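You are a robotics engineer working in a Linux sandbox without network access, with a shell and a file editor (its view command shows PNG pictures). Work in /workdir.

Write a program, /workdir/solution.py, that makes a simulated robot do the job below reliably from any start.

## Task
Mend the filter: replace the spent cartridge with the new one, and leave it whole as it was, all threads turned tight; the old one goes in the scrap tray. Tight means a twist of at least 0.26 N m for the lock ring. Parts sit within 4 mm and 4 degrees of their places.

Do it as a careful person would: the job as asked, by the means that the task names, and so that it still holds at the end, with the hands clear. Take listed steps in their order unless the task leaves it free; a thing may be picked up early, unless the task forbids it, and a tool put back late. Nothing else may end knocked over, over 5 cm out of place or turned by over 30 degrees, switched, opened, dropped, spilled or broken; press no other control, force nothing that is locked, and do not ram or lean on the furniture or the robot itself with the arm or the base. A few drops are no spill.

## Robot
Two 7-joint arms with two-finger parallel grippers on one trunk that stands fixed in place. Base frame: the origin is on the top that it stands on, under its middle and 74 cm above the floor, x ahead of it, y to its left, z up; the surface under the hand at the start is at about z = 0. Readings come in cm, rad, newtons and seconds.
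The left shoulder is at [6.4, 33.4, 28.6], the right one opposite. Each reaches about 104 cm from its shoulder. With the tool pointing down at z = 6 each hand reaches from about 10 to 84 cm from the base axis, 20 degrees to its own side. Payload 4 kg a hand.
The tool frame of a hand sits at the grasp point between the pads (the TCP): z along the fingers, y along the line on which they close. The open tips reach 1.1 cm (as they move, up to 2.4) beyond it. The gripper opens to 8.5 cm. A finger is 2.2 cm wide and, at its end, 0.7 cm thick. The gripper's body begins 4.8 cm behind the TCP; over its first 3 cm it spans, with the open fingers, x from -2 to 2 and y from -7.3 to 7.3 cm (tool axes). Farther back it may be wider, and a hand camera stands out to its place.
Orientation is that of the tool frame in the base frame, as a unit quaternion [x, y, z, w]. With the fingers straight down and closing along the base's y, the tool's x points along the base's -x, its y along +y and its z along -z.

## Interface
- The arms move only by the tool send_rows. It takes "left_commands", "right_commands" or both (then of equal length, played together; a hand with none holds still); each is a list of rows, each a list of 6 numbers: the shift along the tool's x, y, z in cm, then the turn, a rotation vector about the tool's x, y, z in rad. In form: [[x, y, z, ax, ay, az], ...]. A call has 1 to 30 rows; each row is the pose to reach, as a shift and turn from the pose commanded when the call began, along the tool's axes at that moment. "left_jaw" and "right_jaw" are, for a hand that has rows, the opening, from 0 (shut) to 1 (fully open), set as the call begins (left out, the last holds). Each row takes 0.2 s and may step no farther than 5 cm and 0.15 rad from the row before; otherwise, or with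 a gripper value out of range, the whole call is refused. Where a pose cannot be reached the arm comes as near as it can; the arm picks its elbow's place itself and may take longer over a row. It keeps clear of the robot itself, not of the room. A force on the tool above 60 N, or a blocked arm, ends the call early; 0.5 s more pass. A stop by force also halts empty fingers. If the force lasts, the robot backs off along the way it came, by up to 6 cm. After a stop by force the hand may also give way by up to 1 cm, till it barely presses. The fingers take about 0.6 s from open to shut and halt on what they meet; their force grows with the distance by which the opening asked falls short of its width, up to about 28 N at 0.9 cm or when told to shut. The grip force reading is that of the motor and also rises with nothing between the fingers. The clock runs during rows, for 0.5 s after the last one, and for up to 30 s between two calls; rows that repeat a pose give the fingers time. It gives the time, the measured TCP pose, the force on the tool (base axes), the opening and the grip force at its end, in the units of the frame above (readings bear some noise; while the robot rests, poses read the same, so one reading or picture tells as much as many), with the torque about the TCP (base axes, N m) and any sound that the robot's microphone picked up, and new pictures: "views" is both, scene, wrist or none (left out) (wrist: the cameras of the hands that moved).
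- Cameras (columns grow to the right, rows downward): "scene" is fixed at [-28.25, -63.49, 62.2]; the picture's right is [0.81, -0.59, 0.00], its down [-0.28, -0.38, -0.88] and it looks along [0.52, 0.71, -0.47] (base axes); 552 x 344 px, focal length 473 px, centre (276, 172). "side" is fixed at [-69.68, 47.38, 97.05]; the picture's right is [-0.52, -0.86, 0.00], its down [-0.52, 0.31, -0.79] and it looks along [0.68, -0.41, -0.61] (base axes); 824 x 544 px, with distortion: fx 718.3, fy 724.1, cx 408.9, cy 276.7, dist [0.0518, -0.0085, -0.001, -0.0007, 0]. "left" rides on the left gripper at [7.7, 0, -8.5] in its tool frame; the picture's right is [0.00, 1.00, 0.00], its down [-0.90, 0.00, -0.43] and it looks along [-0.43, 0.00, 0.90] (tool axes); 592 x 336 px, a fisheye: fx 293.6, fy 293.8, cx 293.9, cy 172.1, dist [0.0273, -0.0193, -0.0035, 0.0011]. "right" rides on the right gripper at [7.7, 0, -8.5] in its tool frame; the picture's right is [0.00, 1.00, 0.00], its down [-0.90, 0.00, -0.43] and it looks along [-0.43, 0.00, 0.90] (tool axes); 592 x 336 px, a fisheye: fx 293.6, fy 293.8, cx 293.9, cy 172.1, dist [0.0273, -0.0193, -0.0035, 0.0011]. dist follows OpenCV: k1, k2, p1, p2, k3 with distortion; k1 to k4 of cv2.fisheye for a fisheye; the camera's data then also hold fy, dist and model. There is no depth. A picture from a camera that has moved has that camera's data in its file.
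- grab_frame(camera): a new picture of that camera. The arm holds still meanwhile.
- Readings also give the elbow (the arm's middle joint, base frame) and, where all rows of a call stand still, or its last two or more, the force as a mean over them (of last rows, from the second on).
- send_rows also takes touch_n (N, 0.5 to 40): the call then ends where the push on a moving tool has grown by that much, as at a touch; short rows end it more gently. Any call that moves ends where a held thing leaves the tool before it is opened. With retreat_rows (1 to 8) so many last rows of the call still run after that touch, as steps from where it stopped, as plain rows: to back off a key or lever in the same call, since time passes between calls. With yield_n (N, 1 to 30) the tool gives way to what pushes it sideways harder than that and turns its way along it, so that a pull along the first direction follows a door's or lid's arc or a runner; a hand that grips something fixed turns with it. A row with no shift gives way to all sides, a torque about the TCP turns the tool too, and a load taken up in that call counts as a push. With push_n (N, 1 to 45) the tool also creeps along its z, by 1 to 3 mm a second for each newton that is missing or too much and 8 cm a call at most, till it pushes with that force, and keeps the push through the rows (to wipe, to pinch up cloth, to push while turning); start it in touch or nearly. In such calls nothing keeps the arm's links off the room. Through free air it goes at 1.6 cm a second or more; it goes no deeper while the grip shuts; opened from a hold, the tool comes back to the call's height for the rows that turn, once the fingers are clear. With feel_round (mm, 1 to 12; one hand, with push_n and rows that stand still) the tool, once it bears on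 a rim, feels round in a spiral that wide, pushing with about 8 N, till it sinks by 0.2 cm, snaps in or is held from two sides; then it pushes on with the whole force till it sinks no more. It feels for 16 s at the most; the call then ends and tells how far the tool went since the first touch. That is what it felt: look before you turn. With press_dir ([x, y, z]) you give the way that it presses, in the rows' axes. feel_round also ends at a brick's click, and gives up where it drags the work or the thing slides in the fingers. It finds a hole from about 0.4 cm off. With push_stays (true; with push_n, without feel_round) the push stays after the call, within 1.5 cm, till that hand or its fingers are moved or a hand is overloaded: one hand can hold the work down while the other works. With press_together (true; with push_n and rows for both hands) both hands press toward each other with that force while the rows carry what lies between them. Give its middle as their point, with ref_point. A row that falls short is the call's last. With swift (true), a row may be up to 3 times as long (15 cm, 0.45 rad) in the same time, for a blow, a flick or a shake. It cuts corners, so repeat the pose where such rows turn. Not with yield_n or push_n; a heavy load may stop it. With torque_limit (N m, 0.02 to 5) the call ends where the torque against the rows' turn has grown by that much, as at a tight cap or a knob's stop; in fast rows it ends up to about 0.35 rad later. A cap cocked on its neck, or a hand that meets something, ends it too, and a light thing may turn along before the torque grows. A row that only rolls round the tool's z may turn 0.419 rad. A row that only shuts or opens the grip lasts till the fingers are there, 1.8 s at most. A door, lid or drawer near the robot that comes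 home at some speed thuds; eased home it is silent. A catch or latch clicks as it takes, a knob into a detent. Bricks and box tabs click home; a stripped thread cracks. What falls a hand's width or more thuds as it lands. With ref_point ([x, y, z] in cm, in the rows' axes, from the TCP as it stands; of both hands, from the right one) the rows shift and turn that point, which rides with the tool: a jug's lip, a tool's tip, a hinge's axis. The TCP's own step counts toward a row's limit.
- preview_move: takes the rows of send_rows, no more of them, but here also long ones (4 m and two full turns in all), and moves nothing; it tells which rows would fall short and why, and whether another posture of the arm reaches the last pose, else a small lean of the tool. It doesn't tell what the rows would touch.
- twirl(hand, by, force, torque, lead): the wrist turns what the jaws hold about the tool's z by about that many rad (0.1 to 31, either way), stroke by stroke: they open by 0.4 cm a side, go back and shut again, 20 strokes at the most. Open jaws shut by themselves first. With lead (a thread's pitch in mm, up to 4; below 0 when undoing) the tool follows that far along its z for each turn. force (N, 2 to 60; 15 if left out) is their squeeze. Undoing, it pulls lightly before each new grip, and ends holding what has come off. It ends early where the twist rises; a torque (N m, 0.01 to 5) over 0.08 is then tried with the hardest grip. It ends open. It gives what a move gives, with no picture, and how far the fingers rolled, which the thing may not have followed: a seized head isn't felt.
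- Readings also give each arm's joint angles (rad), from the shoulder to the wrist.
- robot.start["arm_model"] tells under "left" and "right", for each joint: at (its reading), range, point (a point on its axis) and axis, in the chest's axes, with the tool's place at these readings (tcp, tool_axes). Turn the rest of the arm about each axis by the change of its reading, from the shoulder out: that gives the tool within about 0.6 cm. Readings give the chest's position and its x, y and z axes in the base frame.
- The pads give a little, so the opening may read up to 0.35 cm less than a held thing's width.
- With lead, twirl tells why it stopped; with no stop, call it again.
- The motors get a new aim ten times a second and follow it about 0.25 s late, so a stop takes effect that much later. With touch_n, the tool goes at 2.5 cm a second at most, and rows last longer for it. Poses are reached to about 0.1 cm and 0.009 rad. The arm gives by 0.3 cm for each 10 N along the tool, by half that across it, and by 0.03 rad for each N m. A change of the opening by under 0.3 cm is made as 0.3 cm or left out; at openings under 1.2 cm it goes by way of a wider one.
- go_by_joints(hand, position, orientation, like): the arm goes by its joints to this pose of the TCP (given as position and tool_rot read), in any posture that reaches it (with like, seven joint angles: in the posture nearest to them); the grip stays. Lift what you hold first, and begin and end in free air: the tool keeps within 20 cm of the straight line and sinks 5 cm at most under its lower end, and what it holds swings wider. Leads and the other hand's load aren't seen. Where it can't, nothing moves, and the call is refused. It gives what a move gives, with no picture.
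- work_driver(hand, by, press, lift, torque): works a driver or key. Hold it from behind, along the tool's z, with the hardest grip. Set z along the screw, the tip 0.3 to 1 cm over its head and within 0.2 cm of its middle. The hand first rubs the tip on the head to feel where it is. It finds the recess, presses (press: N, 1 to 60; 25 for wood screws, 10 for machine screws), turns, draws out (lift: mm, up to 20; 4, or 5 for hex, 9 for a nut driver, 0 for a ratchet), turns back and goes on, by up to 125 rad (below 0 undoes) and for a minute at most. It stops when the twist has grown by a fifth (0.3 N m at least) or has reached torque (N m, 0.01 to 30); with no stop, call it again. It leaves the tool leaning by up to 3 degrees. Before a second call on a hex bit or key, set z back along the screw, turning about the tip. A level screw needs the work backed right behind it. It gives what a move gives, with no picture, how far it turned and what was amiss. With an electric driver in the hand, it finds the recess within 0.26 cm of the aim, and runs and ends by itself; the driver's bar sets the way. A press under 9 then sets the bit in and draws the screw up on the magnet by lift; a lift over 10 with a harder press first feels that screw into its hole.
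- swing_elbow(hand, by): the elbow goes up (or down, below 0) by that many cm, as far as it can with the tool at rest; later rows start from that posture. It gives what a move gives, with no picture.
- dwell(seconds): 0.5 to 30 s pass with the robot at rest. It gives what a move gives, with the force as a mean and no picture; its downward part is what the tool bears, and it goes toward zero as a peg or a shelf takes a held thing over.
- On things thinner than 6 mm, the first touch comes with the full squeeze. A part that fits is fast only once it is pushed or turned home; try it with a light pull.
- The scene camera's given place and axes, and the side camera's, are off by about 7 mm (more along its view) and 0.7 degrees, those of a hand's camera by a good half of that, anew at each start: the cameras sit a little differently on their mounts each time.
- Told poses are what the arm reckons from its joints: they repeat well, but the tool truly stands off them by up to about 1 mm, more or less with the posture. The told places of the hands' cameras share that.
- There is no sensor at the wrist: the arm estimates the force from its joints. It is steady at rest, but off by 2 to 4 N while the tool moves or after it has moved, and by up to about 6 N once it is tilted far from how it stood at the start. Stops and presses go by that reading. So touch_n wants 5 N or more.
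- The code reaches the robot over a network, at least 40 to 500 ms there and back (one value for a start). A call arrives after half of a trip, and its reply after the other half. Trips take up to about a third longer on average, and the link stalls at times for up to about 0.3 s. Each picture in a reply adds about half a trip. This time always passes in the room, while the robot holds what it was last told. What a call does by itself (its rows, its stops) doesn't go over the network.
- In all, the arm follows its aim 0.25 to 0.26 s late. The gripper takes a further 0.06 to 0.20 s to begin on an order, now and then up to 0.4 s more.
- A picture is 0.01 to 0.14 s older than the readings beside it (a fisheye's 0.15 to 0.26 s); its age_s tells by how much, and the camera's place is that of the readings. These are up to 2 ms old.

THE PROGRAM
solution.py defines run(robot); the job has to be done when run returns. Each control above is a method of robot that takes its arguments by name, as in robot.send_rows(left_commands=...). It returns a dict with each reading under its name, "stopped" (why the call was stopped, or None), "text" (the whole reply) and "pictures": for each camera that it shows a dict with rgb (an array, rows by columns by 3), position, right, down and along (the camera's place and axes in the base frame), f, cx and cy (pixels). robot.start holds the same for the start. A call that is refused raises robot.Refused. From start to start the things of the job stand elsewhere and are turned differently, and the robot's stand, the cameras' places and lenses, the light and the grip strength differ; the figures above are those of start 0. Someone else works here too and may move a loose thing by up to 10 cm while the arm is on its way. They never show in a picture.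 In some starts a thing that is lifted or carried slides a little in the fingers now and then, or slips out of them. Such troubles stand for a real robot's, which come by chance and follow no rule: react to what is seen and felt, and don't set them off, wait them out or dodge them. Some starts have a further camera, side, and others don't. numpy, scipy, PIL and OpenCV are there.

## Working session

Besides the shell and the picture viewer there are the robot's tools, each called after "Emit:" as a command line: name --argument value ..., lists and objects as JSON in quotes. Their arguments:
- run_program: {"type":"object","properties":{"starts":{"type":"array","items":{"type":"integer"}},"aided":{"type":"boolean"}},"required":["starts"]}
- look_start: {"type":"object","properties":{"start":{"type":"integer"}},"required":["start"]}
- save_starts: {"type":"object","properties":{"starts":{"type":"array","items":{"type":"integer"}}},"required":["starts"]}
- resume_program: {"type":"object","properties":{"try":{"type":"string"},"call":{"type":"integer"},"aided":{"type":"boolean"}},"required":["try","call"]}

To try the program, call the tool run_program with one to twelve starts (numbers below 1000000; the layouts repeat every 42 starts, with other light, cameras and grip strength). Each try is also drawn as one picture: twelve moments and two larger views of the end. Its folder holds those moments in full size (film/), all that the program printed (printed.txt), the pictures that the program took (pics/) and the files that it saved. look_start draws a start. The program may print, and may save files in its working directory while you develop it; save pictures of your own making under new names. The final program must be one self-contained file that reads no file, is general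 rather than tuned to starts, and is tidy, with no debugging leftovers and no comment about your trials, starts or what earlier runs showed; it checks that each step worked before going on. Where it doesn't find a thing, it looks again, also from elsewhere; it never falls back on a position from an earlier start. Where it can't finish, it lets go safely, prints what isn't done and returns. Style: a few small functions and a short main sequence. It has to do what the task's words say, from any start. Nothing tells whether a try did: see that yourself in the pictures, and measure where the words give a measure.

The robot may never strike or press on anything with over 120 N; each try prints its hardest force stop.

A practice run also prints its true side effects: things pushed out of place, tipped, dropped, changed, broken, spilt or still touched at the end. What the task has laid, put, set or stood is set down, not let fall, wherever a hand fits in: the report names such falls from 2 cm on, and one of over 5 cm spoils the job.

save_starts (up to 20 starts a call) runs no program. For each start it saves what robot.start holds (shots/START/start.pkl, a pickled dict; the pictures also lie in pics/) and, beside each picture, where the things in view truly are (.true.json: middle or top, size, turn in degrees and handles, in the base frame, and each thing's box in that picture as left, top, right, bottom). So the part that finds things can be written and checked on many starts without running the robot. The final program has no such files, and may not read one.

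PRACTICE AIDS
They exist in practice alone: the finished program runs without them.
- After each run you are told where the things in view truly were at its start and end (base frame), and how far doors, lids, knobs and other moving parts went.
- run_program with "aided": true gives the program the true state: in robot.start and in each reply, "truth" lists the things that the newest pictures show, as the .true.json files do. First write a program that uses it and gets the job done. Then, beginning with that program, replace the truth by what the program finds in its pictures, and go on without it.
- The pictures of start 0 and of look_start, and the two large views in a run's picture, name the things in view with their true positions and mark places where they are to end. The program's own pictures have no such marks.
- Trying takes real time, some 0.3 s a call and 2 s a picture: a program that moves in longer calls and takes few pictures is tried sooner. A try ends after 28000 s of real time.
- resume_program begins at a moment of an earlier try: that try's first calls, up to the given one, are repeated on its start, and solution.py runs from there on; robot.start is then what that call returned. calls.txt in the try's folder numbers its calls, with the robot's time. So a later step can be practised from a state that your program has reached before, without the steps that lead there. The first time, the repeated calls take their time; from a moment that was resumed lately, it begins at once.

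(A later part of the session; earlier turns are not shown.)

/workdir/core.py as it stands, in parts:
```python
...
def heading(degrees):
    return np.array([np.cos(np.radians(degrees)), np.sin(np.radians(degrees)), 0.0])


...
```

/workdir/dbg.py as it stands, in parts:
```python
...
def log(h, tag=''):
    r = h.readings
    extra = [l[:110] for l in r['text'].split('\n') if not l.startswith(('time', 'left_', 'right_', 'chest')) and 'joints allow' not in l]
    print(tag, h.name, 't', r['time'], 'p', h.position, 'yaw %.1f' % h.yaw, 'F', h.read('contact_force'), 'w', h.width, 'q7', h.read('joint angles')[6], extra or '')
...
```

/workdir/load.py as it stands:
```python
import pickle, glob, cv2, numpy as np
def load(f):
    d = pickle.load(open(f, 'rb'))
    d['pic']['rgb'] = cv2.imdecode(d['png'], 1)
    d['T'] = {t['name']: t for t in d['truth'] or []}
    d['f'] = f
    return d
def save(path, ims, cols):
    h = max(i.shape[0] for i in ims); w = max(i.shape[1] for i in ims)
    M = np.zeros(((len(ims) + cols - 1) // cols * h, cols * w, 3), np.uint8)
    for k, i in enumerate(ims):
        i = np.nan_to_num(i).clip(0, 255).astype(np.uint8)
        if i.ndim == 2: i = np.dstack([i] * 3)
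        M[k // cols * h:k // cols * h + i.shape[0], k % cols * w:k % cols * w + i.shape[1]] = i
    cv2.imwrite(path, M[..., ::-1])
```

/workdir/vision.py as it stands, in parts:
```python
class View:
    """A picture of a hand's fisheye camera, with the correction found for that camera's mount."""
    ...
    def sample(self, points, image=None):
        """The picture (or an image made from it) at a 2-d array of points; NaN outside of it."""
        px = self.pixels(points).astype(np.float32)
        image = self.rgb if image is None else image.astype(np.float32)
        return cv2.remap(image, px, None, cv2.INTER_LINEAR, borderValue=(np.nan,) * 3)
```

View /workdir/v/a.png

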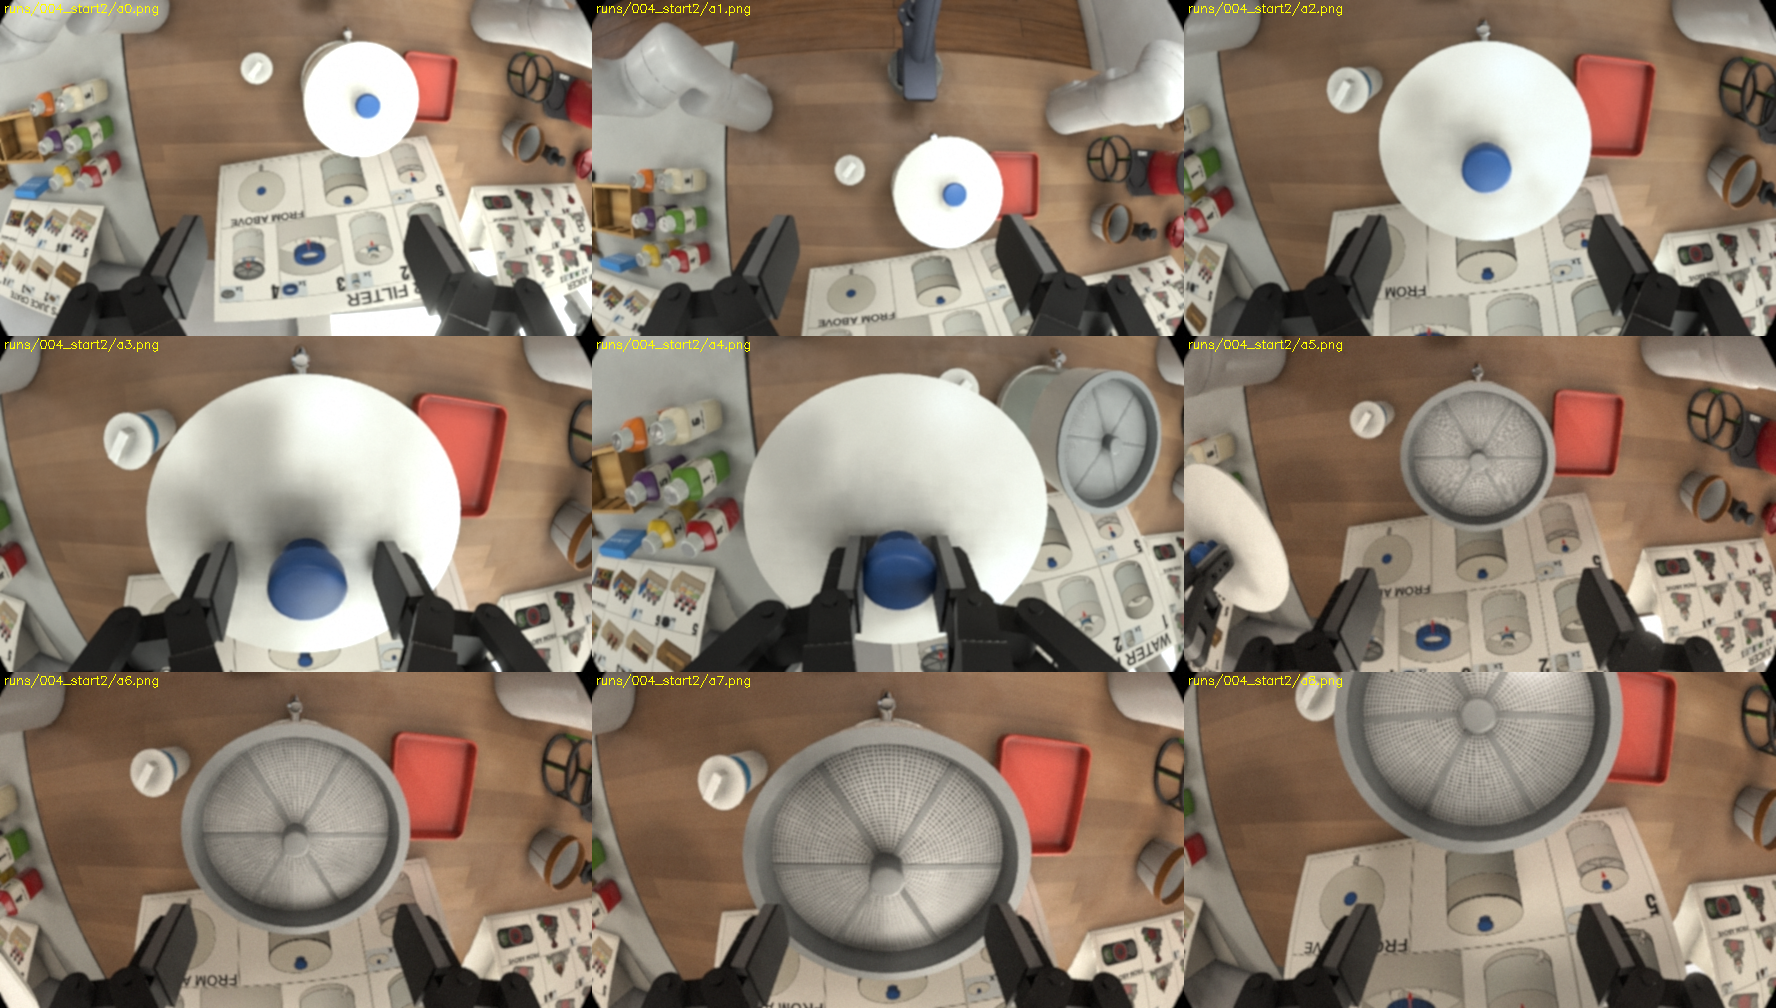

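View /workdir/v/b.png

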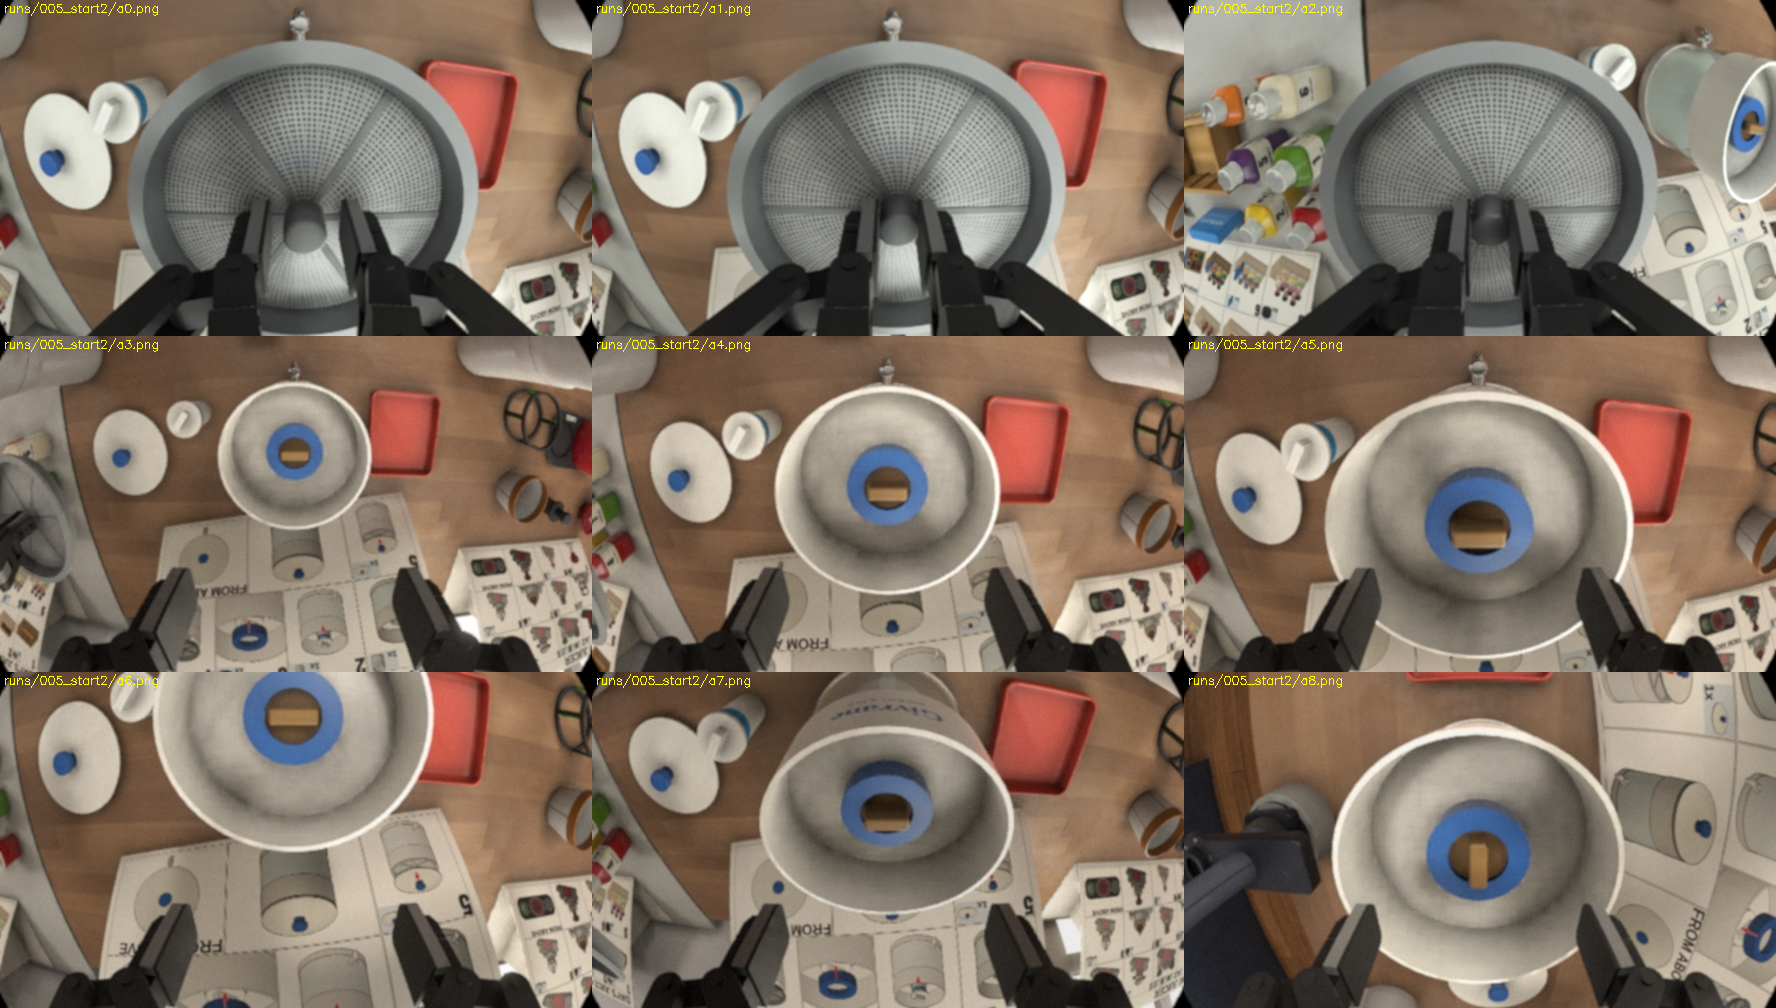

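View /workdir/v/c.png

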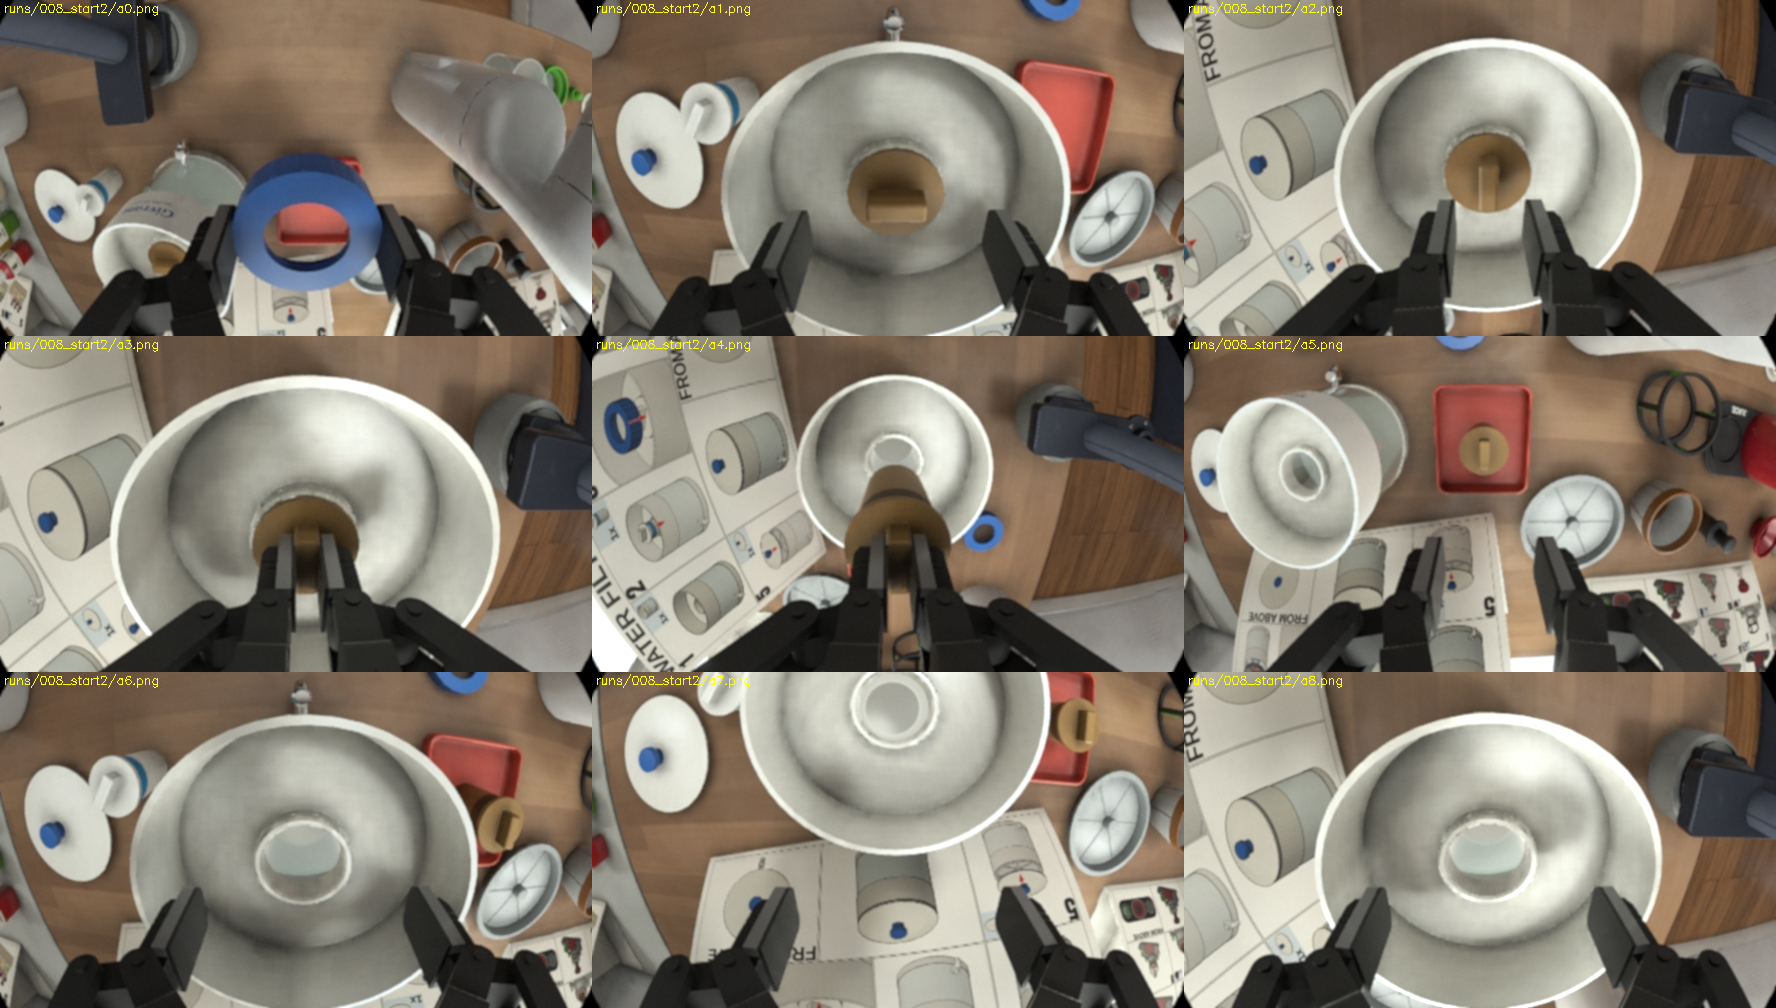

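View /workdir/v/d.png

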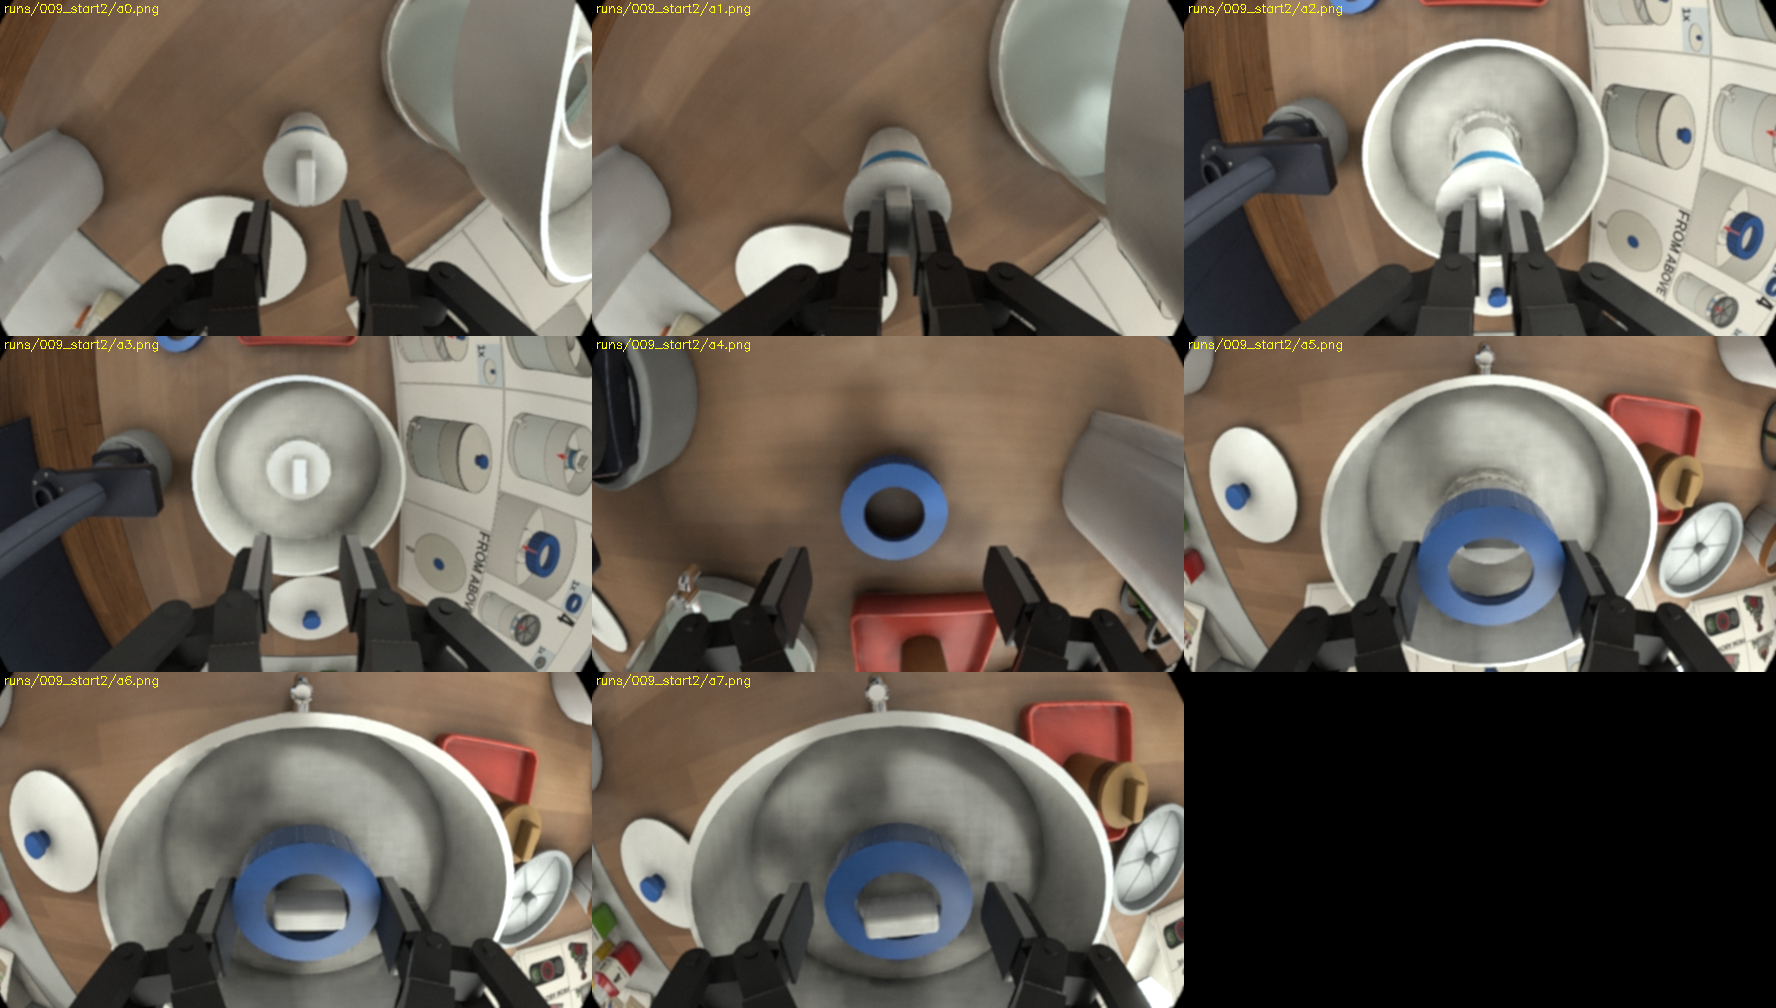

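```bash
cd /workdir && python3 -c "
from load import *
d=load('runs/014_start7/v001_right_survey.pkl')
for t in d['truth']: print(t)
print({k:v for k,v in d['pic'].items() if k!='rgb'})
"; cat runs/014_start7/solution.py | tail -22; cat runs/013_start2/solution.py | tail -50; cat runs/013_start2/printed.txt | tail -30
```

```text
{'name': 'new cartridge', 'centre': [4.4, -23.2, 4.3], 'size': [4.9, 4.9, 8.6], 'yaw': -86.0, 'tilt': 0, 'foot_top_z': [0.0, 8.6]}
{'name': 'grit sieve', 'centre': [16.5, 3.0, 16.6], 'size': [14.8, 14.8, 2.0], 'yaw': -90.0, 'tilt': 0, 'foot_top_z': [15.6, 17.6]}
{'name': 'filter lid', 'centre': [16.5, 3.0, 18.9], 'size': [14.8, 14.8, 4.0], 'yaw': -90.0, 'tilt': 0, 'foot_top_z': [16.9, 20.9]}
{'name': 'scrap', 'top': [16.5, 19.5, 0.4], 'size': [10.4, 12.4], 'yaw': -90.0}
{'name': 'leaflet', 'centre': [47.8, 57.0, 13.3], 'size': [42.0, 19.3, 26.5], 'yaw': -90.0, 'tilt': 0, 'foot_top_z': [0.0, 26.5]}
{'name': 'leaflet', 'centre': [41.8, -9.8, 13.3], 'size': [42.0, 19.3, 26.5], 'yaw': -100.0, 'tilt': 0, 'foot_top_z': [0.0, 26.5]}
{'name': 'water filter', 'centre': [15.0, 3.0, 8.6], 'size': [14.8, 17.8, 17.2], 'yaw': -90.0, 'tilt': 0, 'foot_top_z': [0.0, 17.2]}
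{'name': 'strainer basket', 'centre': [25.0, 44.5, 3.7], 'size': [9.0, 8.8, 7.3], 'yaw': -90.0, 'tilt': 0, 'foot_top_z': [0.0, 7.3]}
{'name': 'pusher', 'centre': [28.0, 56.0, 4.5], 'size': [4.7, 4.7, 9.0], 'yaw': -90.0, 'tilt': 0, 'foot_top_z': [0.0, 9.0]}
{'position': array([ 16.81, -16.85,  52.78]), 'right': array([ 0.002 ,  1.    , -0.0054]), 'down': array([ 1.    , -0.002 ,  0.0048]), 'along': array([ 0.0047, -0.0054, -1.    ]), 'f': 293.6, 'cx': 293.9, 'cy': 172.1, 'fy': 293.8, 'dist': array([ 0.0273, -0.0193, -0.0035,  0.0011]), 'model': 'fisheye', 'age_s': 0.178}
        if t['name'] == name: return t
def park(h):
    s = h.move(at([38, h.side * 42], 44), h.side * 60)
    if s: log(h, 'PARK ' + s)
def run(robot):
    rd = dict(robot.start)
    R, L = Hand(robot, 'right', rd), Hand(robot, 'left', rd)
    c = np.array(thing(robot.start, 'filter lid')['centre'][:2])
    for h in (L, R):
        h.move(at(h.position, 44)); park(h)
    for h in (R, L):
        s = h.move([20, h.side * 17, 42], 0, (0, 0.44, 0), jaw=8.5)
        if s: log(h, s)
        snap(h, 'survey')
        for z, yaw in ((36, 10), (25, 10), (25, 100), (25, 190), (36, 190)):
            s = h.move(at(c, z), h.side * yaw)
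            if s: log(h, s)
            snap(h, 'cal')
        park(h)
    if abs(c[0] - 21.5) < 1:
        print(robot.preview_move(right_commands=[list(r) for r in R.rows_to([(np.array([20, -25, 30.]), -60, (0, 0, 0)), (np.array([20, -25, 3.]), -60, (0, 0, 0))])]))
        print(robot.preview_move(right_commands=[list(r) for r in R.rows_to([(np.array([30, -15, 30.]), -60, (0, 0, 0)), (np.array([30, -15, 3.]), -60, (0, 0, 0))])]))
    @property
    def T(s): return np.array(s.r[s.name + '_torque'], float)
    @property
    def w(s): return s.r[s.name + '_width']
    def log(s, tag=''):
        r = s.r; n = s.name
        print(tag, n, 't', r['time'], 'p', r[n + '_position'], 'yaw %.1f' % (s.R * DOWN.inv()).as_euler('zyx', degrees=True)[0], 'F', r[n + '_contact_force'], 'T', r[n + '_torque'], 'w', r[n + '_width'], 'g', r[n + '_finger_force'], 'q7', r[n + '_joint angles'][6], 'stop' if r['stopped'] else '')
        extra = [l for l in r['text'].split('\n') if not l.startswith(('time', 'left_', 'right_', 'chest')) and 'joints allow' not in l]
        if extra: print('     ', extra)
    def send(s, rows, jaw=None, **kw):
        kw[s.name + '_commands'] = [list(map(float, r)) for r in rows]
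        if jaw is not None: kw[s.name + '_jaw'] = float(np.clip(jaw / 8.5, 0, 1))
        s.r = s.robot.send_rows(**kw)
        return s.r
    def move(s, p=None, R=None, step=3.0, jaw=None, hold=0, turn=0.14, **kw):
        p = s.p if p is None else np.array(p, float)
        R = s.R if R is None else R
        while True:
            d = s.R.inv().apply(p - s.p); a = (s.R.inv() * R).as_rotvec()
            n = int(max(1, np.ceil(np.linalg.norm(d) / step), np.ceil(np.linalg.norm(a) / turn)))
            rows = [np.r_[d, a] * (i + 1) / n for i in range(n)] + [np.r_[d, a]] * hold
            s.send(rows[:30], jaw, **kw)
            if len(rows) <= 30 or s.r['stopped']: return s.r
    def grip(s, w):
        return s.send([[0] * 6] * 3, w)
    def look(s, tag=None):
        r = s.robot.grab_frame(camera=s.name)
        pic = r['pictures'][s.name]
        if tag:
            cv2.imwrite(tag + '.png', pic['rgb'][..., ::-1])
            pickle.dump({'pic': pic, 'p': s.p, 'q': s.R.as_quat(), 'truth': r.get('truth'), 'w': s.w}, open(tag + '.pkl', 'wb'))
        return r
def truth(r, *names):
    for t in r.get('truth') or []:
        if any(n in t['name'] for n in names): print('   ', t['name'], t.get('centre'), 'yaw', t['yaw'], 'tilt', t.get('tilt'))
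def yaws(r):
    return [t['yaw'] for t in r['truth'] if t['name'] in ('lock ring', 'water filter')]
def run(robot):
    R = Hand(robot, 'right'); L = Hand(robot, 'left')
    def series(n=8):
        o = []
        for k in range(n):
            R.r = robot.dwell(seconds=0.5 + 0.13 * k); o.append((R.r['right_torque'][2], R.r['left_contact_force']))
        print('  Tz', [a for a, b in o], 'mean %.2f' % np.mean([a for a, b in o]), 'LF', np.mean([b for a, b in o], 0).round(1), np.std([b for a, b in o], 0).round(1))
    series(); print(R.r['text'])
    for k in range(9):
        R.send([[0, 0, 0, 0, 0, 0.02 * (i + 1)] for i in range(3)])
        print('%.2f Tz %.2f' % ((R.R * DOWN.inv()).as_euler('zyx', degrees=True)[0], R.T[2]), yaws(R.look()))
        series()
    R.grip(7); series(); print(yaws(R.look()))
right_tool_rot: [-0.537, 0.843, 0.001, 0.0]
right_contact_force: [0.8, -0.8, 1.5]
right_mean force: [0.9, -0.74, 1.43]
right_torque: [-0.11, -0.01, -0.15]
right_width: 5.88
right_finger_force: 41.5
right_joint angles: [0.686, 0.494, -0.656, 1.915, 0.387, 0.862, 2.733]
right_elbow: [21.6, -21.09, 65.8]
chest position: [-0.02, -0.01, 28.6]
chest axes: [[1.0, 0.0, 0.0002], [0.0, 1.0, 0.0001], [-0.0002, -0.0001, 1.0]]
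61.49 Tz 0.04 [-93.0, -90.0]
  Tz [0.05, -0.25, -0.21, 0.08, 0.07, 0.13, -0.06, 0.14] mean -0.01 LF [-0.7  5.3 21.7] [0.2 0.9 1.4]
58.41 Tz -0.08 [-97.0, -90.0]
  Tz [0.13, -0.36, -0.06, 0.13, -0.35, -0.13, 0.16, -0.33] mean -0.10 LF [-0.6  4.8 20.7] [0.1 0.6 0.9]
54.92 Tz -0.43 [-100.0, -90.0]
  Tz [-0.46, -0.48, -0.56, 0.43, -0.44, -0.44, -0.48, 0.2] mean -0.28 LF [-0.3  4.5 19.6] [0.2 0.7 1.3]
51.85 Tz 0.67 [-103.0, -90.0]
  Tz [0.65, 0.16, -0.12, -0.5, -0.37, -0.15, 0.09, 0.09] mean -0.02 LF [-1.4  5.1 21. ] [0.6 0.7 1.2]
48.92 Tz 0.77 [-105.0, -91.0]
  Tz [0.14, 0.33, 0.42, 0.12, -0.12, 0.24, -0.1, 0.3] mean 0.17 LF [-1.6  4.9 20.8] [0.4 0.3 0.5]
45.64 Tz 0.38 [-108.0, -93.0]
  Tz [-0.04, 0.13, -0.6, 0.88, 0.04, 0.11, -0.52, 0.47] mean 0.06 LF [ 3.4  3.3 20.8] [0.7 1.1 2.5]
42.56 Tz 0.32 [-111.0, -94.0]
  Tz [-0.05, 0.81, -0.23, -0.26, 0.05, -0.36, 0.56, 0.85] mean 0.17 LF [ 3.   0.5 20.1] [0.5 0.9 2.2]
39.51 Tz 1.29 [-113.0, -95.0]
  Tz [0.79, 0.86, 0.73, -0.17, 0.55, 0.05, 0.36, -0.24] mean 0.37 LF [ 4.2 -0.4 21. ] [0.4 1.3 2.9]
36.36 Tz 0.71 [-116.0, -97.0]
  Tz [0.45, 0.4, 0.17, 0.18, 0.77, 0.11, 0.62, 0.59] mean 0.41 LF [ 4.5 -0.6 19.1] [0.6 1.3 2. ]
  Tz [-0.18, -0.18, -0.17, -0.17, -0.18, -0.17, -0.17, -0.18] mean -0.17 LF [ 4. -1. 19.] [0.1 0.1 0. ]
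[-117.0, -97.0]
```

```bash
cd /workdir && cat > table.py <<'EOF'


def level(centre, half, cell, z):
    """A square grid of points in a level plane."""
    steps = np.arange(-half, half + cell / 2, cell)
    x, y = np.meshgrid(centre[0] + steps, centre[1] + steps, indexing='ij')
    return np.stack([x, y, np.full_like(x, z)], -1)


def tones(rgb):
    """Brightness, warmth (red over blue) and redness (red and blue over green), as logarithms."""
    r, g, b = np.moveaxis(np.log(rgb + 8), -1, 0)
    return (r + g + b) / 3, r - b, r - 2 * g + b


TABLE = level((15, 0), 42, 0.5, 0)


def bare_table(views):
    """Where any of the views shows the colour that most of the table has."""
    bare = np.zeros(TABLE.shape[:2], bool)
    near = (np.abs(TABLE[..., 0] - 10) < 14) & (np.abs(TABLE[..., 1]) < 30)
    for view in views:
        light, warm, red = tones(view.sample(TABLE, cv2.GaussianBlur(view.rgb, (0, 0), 1.0)))
        warmer = near & (warm > np.nanmedian(warm[near]) - 0.1)
        light, warm, red = (t - np.median(t[warmer]) for t in (light, warm, red))
        bare |= (warm > -0.24) & (warm < 0.18) & (np.abs(red) < 0.15) & (light > -0.9)
    return ~ndimage.binary_opening(~bare, np.ones((2, 2)))
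EOF
cat motion.py vision.py table.py > core.py
cat > t1.py <<'EOF'
from load import *; from core import *
ims=[]
for s in (5,7,16,25,28,29):
    ds=[load(f) for f in sorted(glob.glob(f'runs/014_start{s}/v*survey.pkl'))]
    vs=[View(d['pic']) for d in ds]
    b=bare_table(vs)
    cl=ndimage.distance_transform_edt(b)*0.5
    im=np.nan_to_num(vs[0].sample(TABLE)); im2=np.nan_to_num(vs[1].sample(TABLE))
    im[:,85:]=im2[:,85:]
    o=np.dstack([b*120,b*120+(cl>8.5)*130,b*120])
    ims+=[cv2.resize(np.hstack([im,o]).astype(np.uint8),None,fx=2.5,fy=2.5,interpolation=0)]
save('v/a.png',ims,2)
EOF
python3 t1.py
```

```text
(no output)
```

View /workdir/v/a.png

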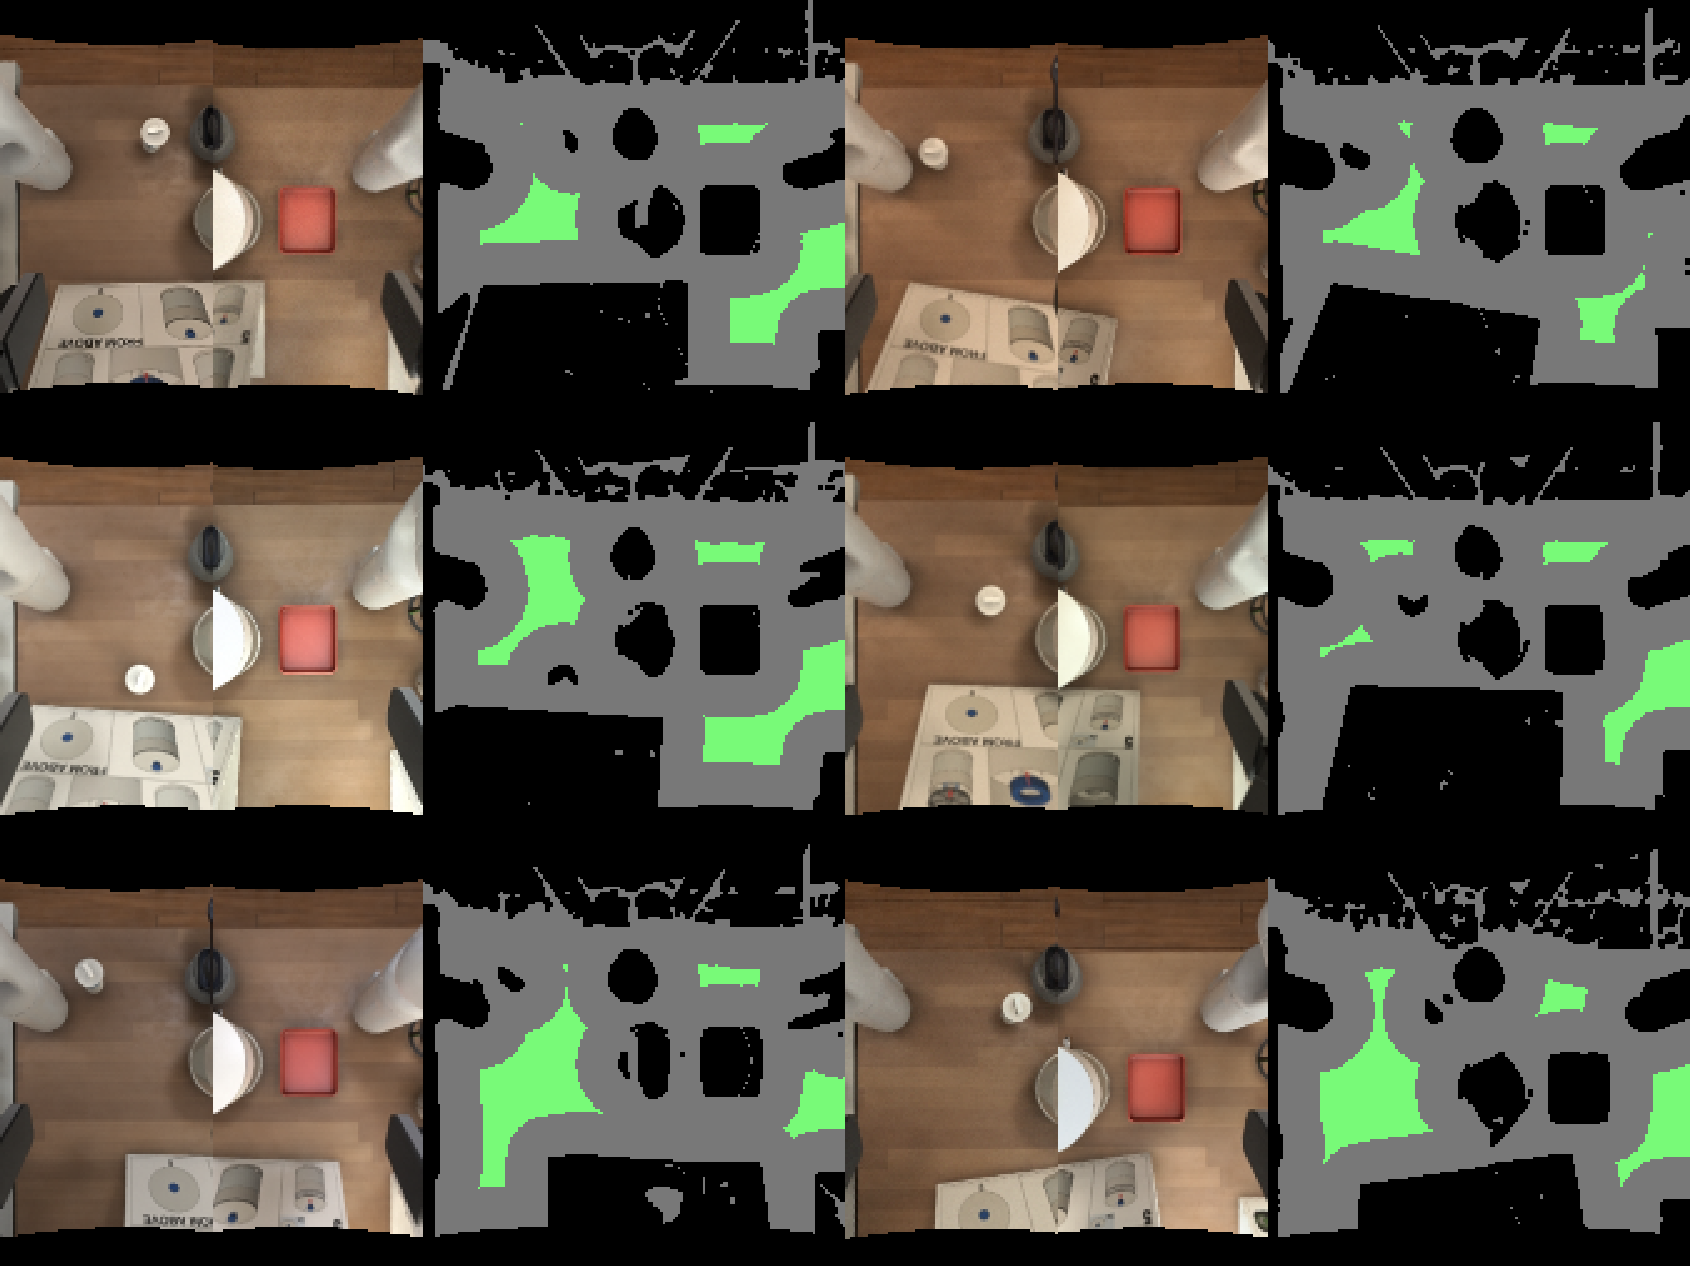

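```bash
cd /workdir && df -h . | tail -1 && nproc && cat > table.py <<'EOF'


def level(centre, half, cell, z):
    """A square grid of points in a level plane."""
    steps = np.arange(-half, half + cell / 2, cell)
    x, y = np.meshgrid(centre[0] + steps, centre[1] + steps, indexing='ij')
    return np.stack([x, y, np.full_like(x, z)], -1)


def tones(rgb):
    """Brightness, warmth (red over blue) and redness (red and blue over green), as logarithms."""
    r, g, b = np.moveaxis(np.log(rgb + 8), -1, 0)
    return np.stack([(r + g + b) / 3, r - b, r - 2 * g + b])


CELL = 0.5
TABLE = level((15, 0), 42, CELL, 0)


def from_place(xy, points=TABLE):
    return np.hypot(points[..., 0] - xy[0], points[..., 1] - xy[1])


def off_table(view, points):
    """The tones at these points, less those that most of the table has."""
    rgb = cv2.GaussianBlur(view.rgb, (0, 0), 1.0)
    near = tones(view.sample(level((10, view.eye[1]), 16, CELL, 0), rgb)).reshape(3, -1)
    wood = np.median(near[:, near[1] > np.nanmedian(near[1]) - 0.1], 1)
    return tones(view.sample(points, rgb)) - wood[:, None, None]


class Plan:
    """The table seen from above: how far it is to any thing, and to any thing that may be tall."""

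    def __init__(self, views, hands):
        light, warm, red = np.where(TABLE[..., 1] < 0, *(off_table(view, TABLE) for view in views))
        bare = (warm > -0.24) & (warm < 0.18) & (np.abs(red) < 0.15) & (light > -0.9)
        taken = ndimage.binary_opening(~bare, np.ones((2, 2)))
        self.red = ndimage.binary_opening(red > 0.3, np.ones((3, 3)))
        self.free = ndimage.distance_transform_edt(~taken) * CELL
        tall = ndimage.binary_opening(taken & ~ndimage.binary_dilation(self.red, iterations=3), np.ones((2, 2)))
        self.tall = ndimage.distance_transform_edt(~tall) * CELL
        self.add((0, 0), 7.0, True)
        for hand in hands:
            self.add(hand.shoulder, 9.5, True)

    def add(self, xy, radius, tall=False):
        self.free = np.minimum(self.free, from_place(xy) - radius)
        if tall:
            self.tall = np.minimum(self.tall, from_place(xy) - radius)

    def room(self, points, yaw):
        """How far the hand's knuckles and camera stay from tall things."""
        outline = [(0, 6.8), (0, -6.8), (-9.5, 0), (-8, 2), (-8, -2), (5.5, 0), (4, 3), (4, -3)]
        reach = [points + heading(yaw) * x + heading(yaw + 90) * y - TABLE[0, 0] for x, y in outline]
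        cells = np.moveaxis(np.array(reach)[..., :2], -1, 0) / CELL
        return ndimage.map_coordinates(self.tall, cells, order=1).min(0)

    def spots(self, radius, hands, near):
        """Places to lay a part, with the hand and its yaw, the best first."""
        points, free = TABLE[::2, ::2].reshape(-1, 3), self.free[::2, ::2].ravel() - radius
        found = []
        for hand in hands:
            fits = (free > 0.5) & (np.abs(from_place(hand.shoulder, points) - 44.5) < 18.5)
            for yaw in hand.side * np.arange(-45, 256, 30):
                margin = np.minimum(free[fits], self.room(points[fits], yaw))
                score = np.minimum(margin, 3) - 0.03 * from_place(near, points[fits]) - abs(yaw) / 1000
                found += [(s, m, p, hand, yaw) for s, m, p in zip(score, margin, points[fits]) if m > 0.5]
        return sorted(found, key=lambda spot: -spot[0])
EOF
cat motion.py vision.py table.py > core.py
cat > t1.py <<'EOF'
from load import *; from core import *
import time
class H:
    def __init__(s,side): s.side=side; s.shoulder=np.array([6.4,33.4*side,28.6])
hands=[H(-1),H(1)]
ims=[]
for s in (5,7,16,25,28,29):
    ds=[load(f) for f in sorted(glob.glob(f'runs/014_start{s}/v*survey.pkl'))]
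    vs=[View(d['pic']) for d in ds]
    t=time.time()
    P=Plan(vs,hands); c=ds[0]['T']['filter lid']['centre']; P.add(c,7.4,True)
    im=np.nan_to_num(vs[0].sample(TABLE)); im2=np.nan_to_num(vs[1].sample(TABLE))
    im[:,85:]=im2[:,85:]
    o=np.dstack([(P.tall>0)*120,(P.free>0)*120,(P.free>0)*120])
    I=cv2.resize(np.hstack([im,o]).astype(np.uint8),None,fx=2.5,fy=2.5,interpolation=0)
    for r in (7.4,7.4,4.5):
        sc,m,p,h,yaw=P.spots(r,hands,c)[0]; P.add(p,r)
        print(s,r,round(m,1),p[:2],h.side,yaw)
        px=lambda p:(int((p[1]+42)*5),int((p[0]+27)*5))
        cv2.circle(I,px(p),int(r*5),(0,255,0),1); cv2.line(I,px(p),px(p-heading(yaw)*9.5),(255,255,0),1)
    print(time.time()-t)
    ims+=[I]
save('v/a.png',ims,2)
EOF
python3 t1.py
```

```text
/dev/vda        252G  1.8G   80G   3% /
2
5 7.4 3.2 [ 16. -15.] 1 -15
5 7.4 3.1 [34. 21.] -1 15
5 4.5 3.4 [ 2. 15.] -1 -45
0.03597736358642578
7 7.4 3.1 [ 16. -15.] 1 -15
7 7.4 3.1 [34. 22.] -1 15
7 4.5 3.4 [ 2. 15.] -1 -45
0.0353083610534668
16 7.4 3.0 [ 11. -14.] 1 -15
16 7.4 3.1 [34. 16.] -1 15
16 4.5 3.0 [ 2. 15.] -1 -45
0.03616762161254883
25 7.4 2.1 [38. 26.] 1 -15
25 7.4 1.6 [ 0. 16.] -1 15
25 4.5 3.1 [ -2. -16.] 1 45
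0.0287930965423584
28 7.4 3.0 [ 11. -14.] 1 -15
28 7.4 3.2 [ 26. -24.] 1 -15
28 4.5 3.0 [ 2. 15.] -1 -45
0.0355677604675293
29 7.4 3.1 [ 27. -14.] -1 15
29 7.4 2.2 [38. 29.] 1 -15
29 4.5 3.0 [ 7. 14.] -1 15
0.03499865531921387
```

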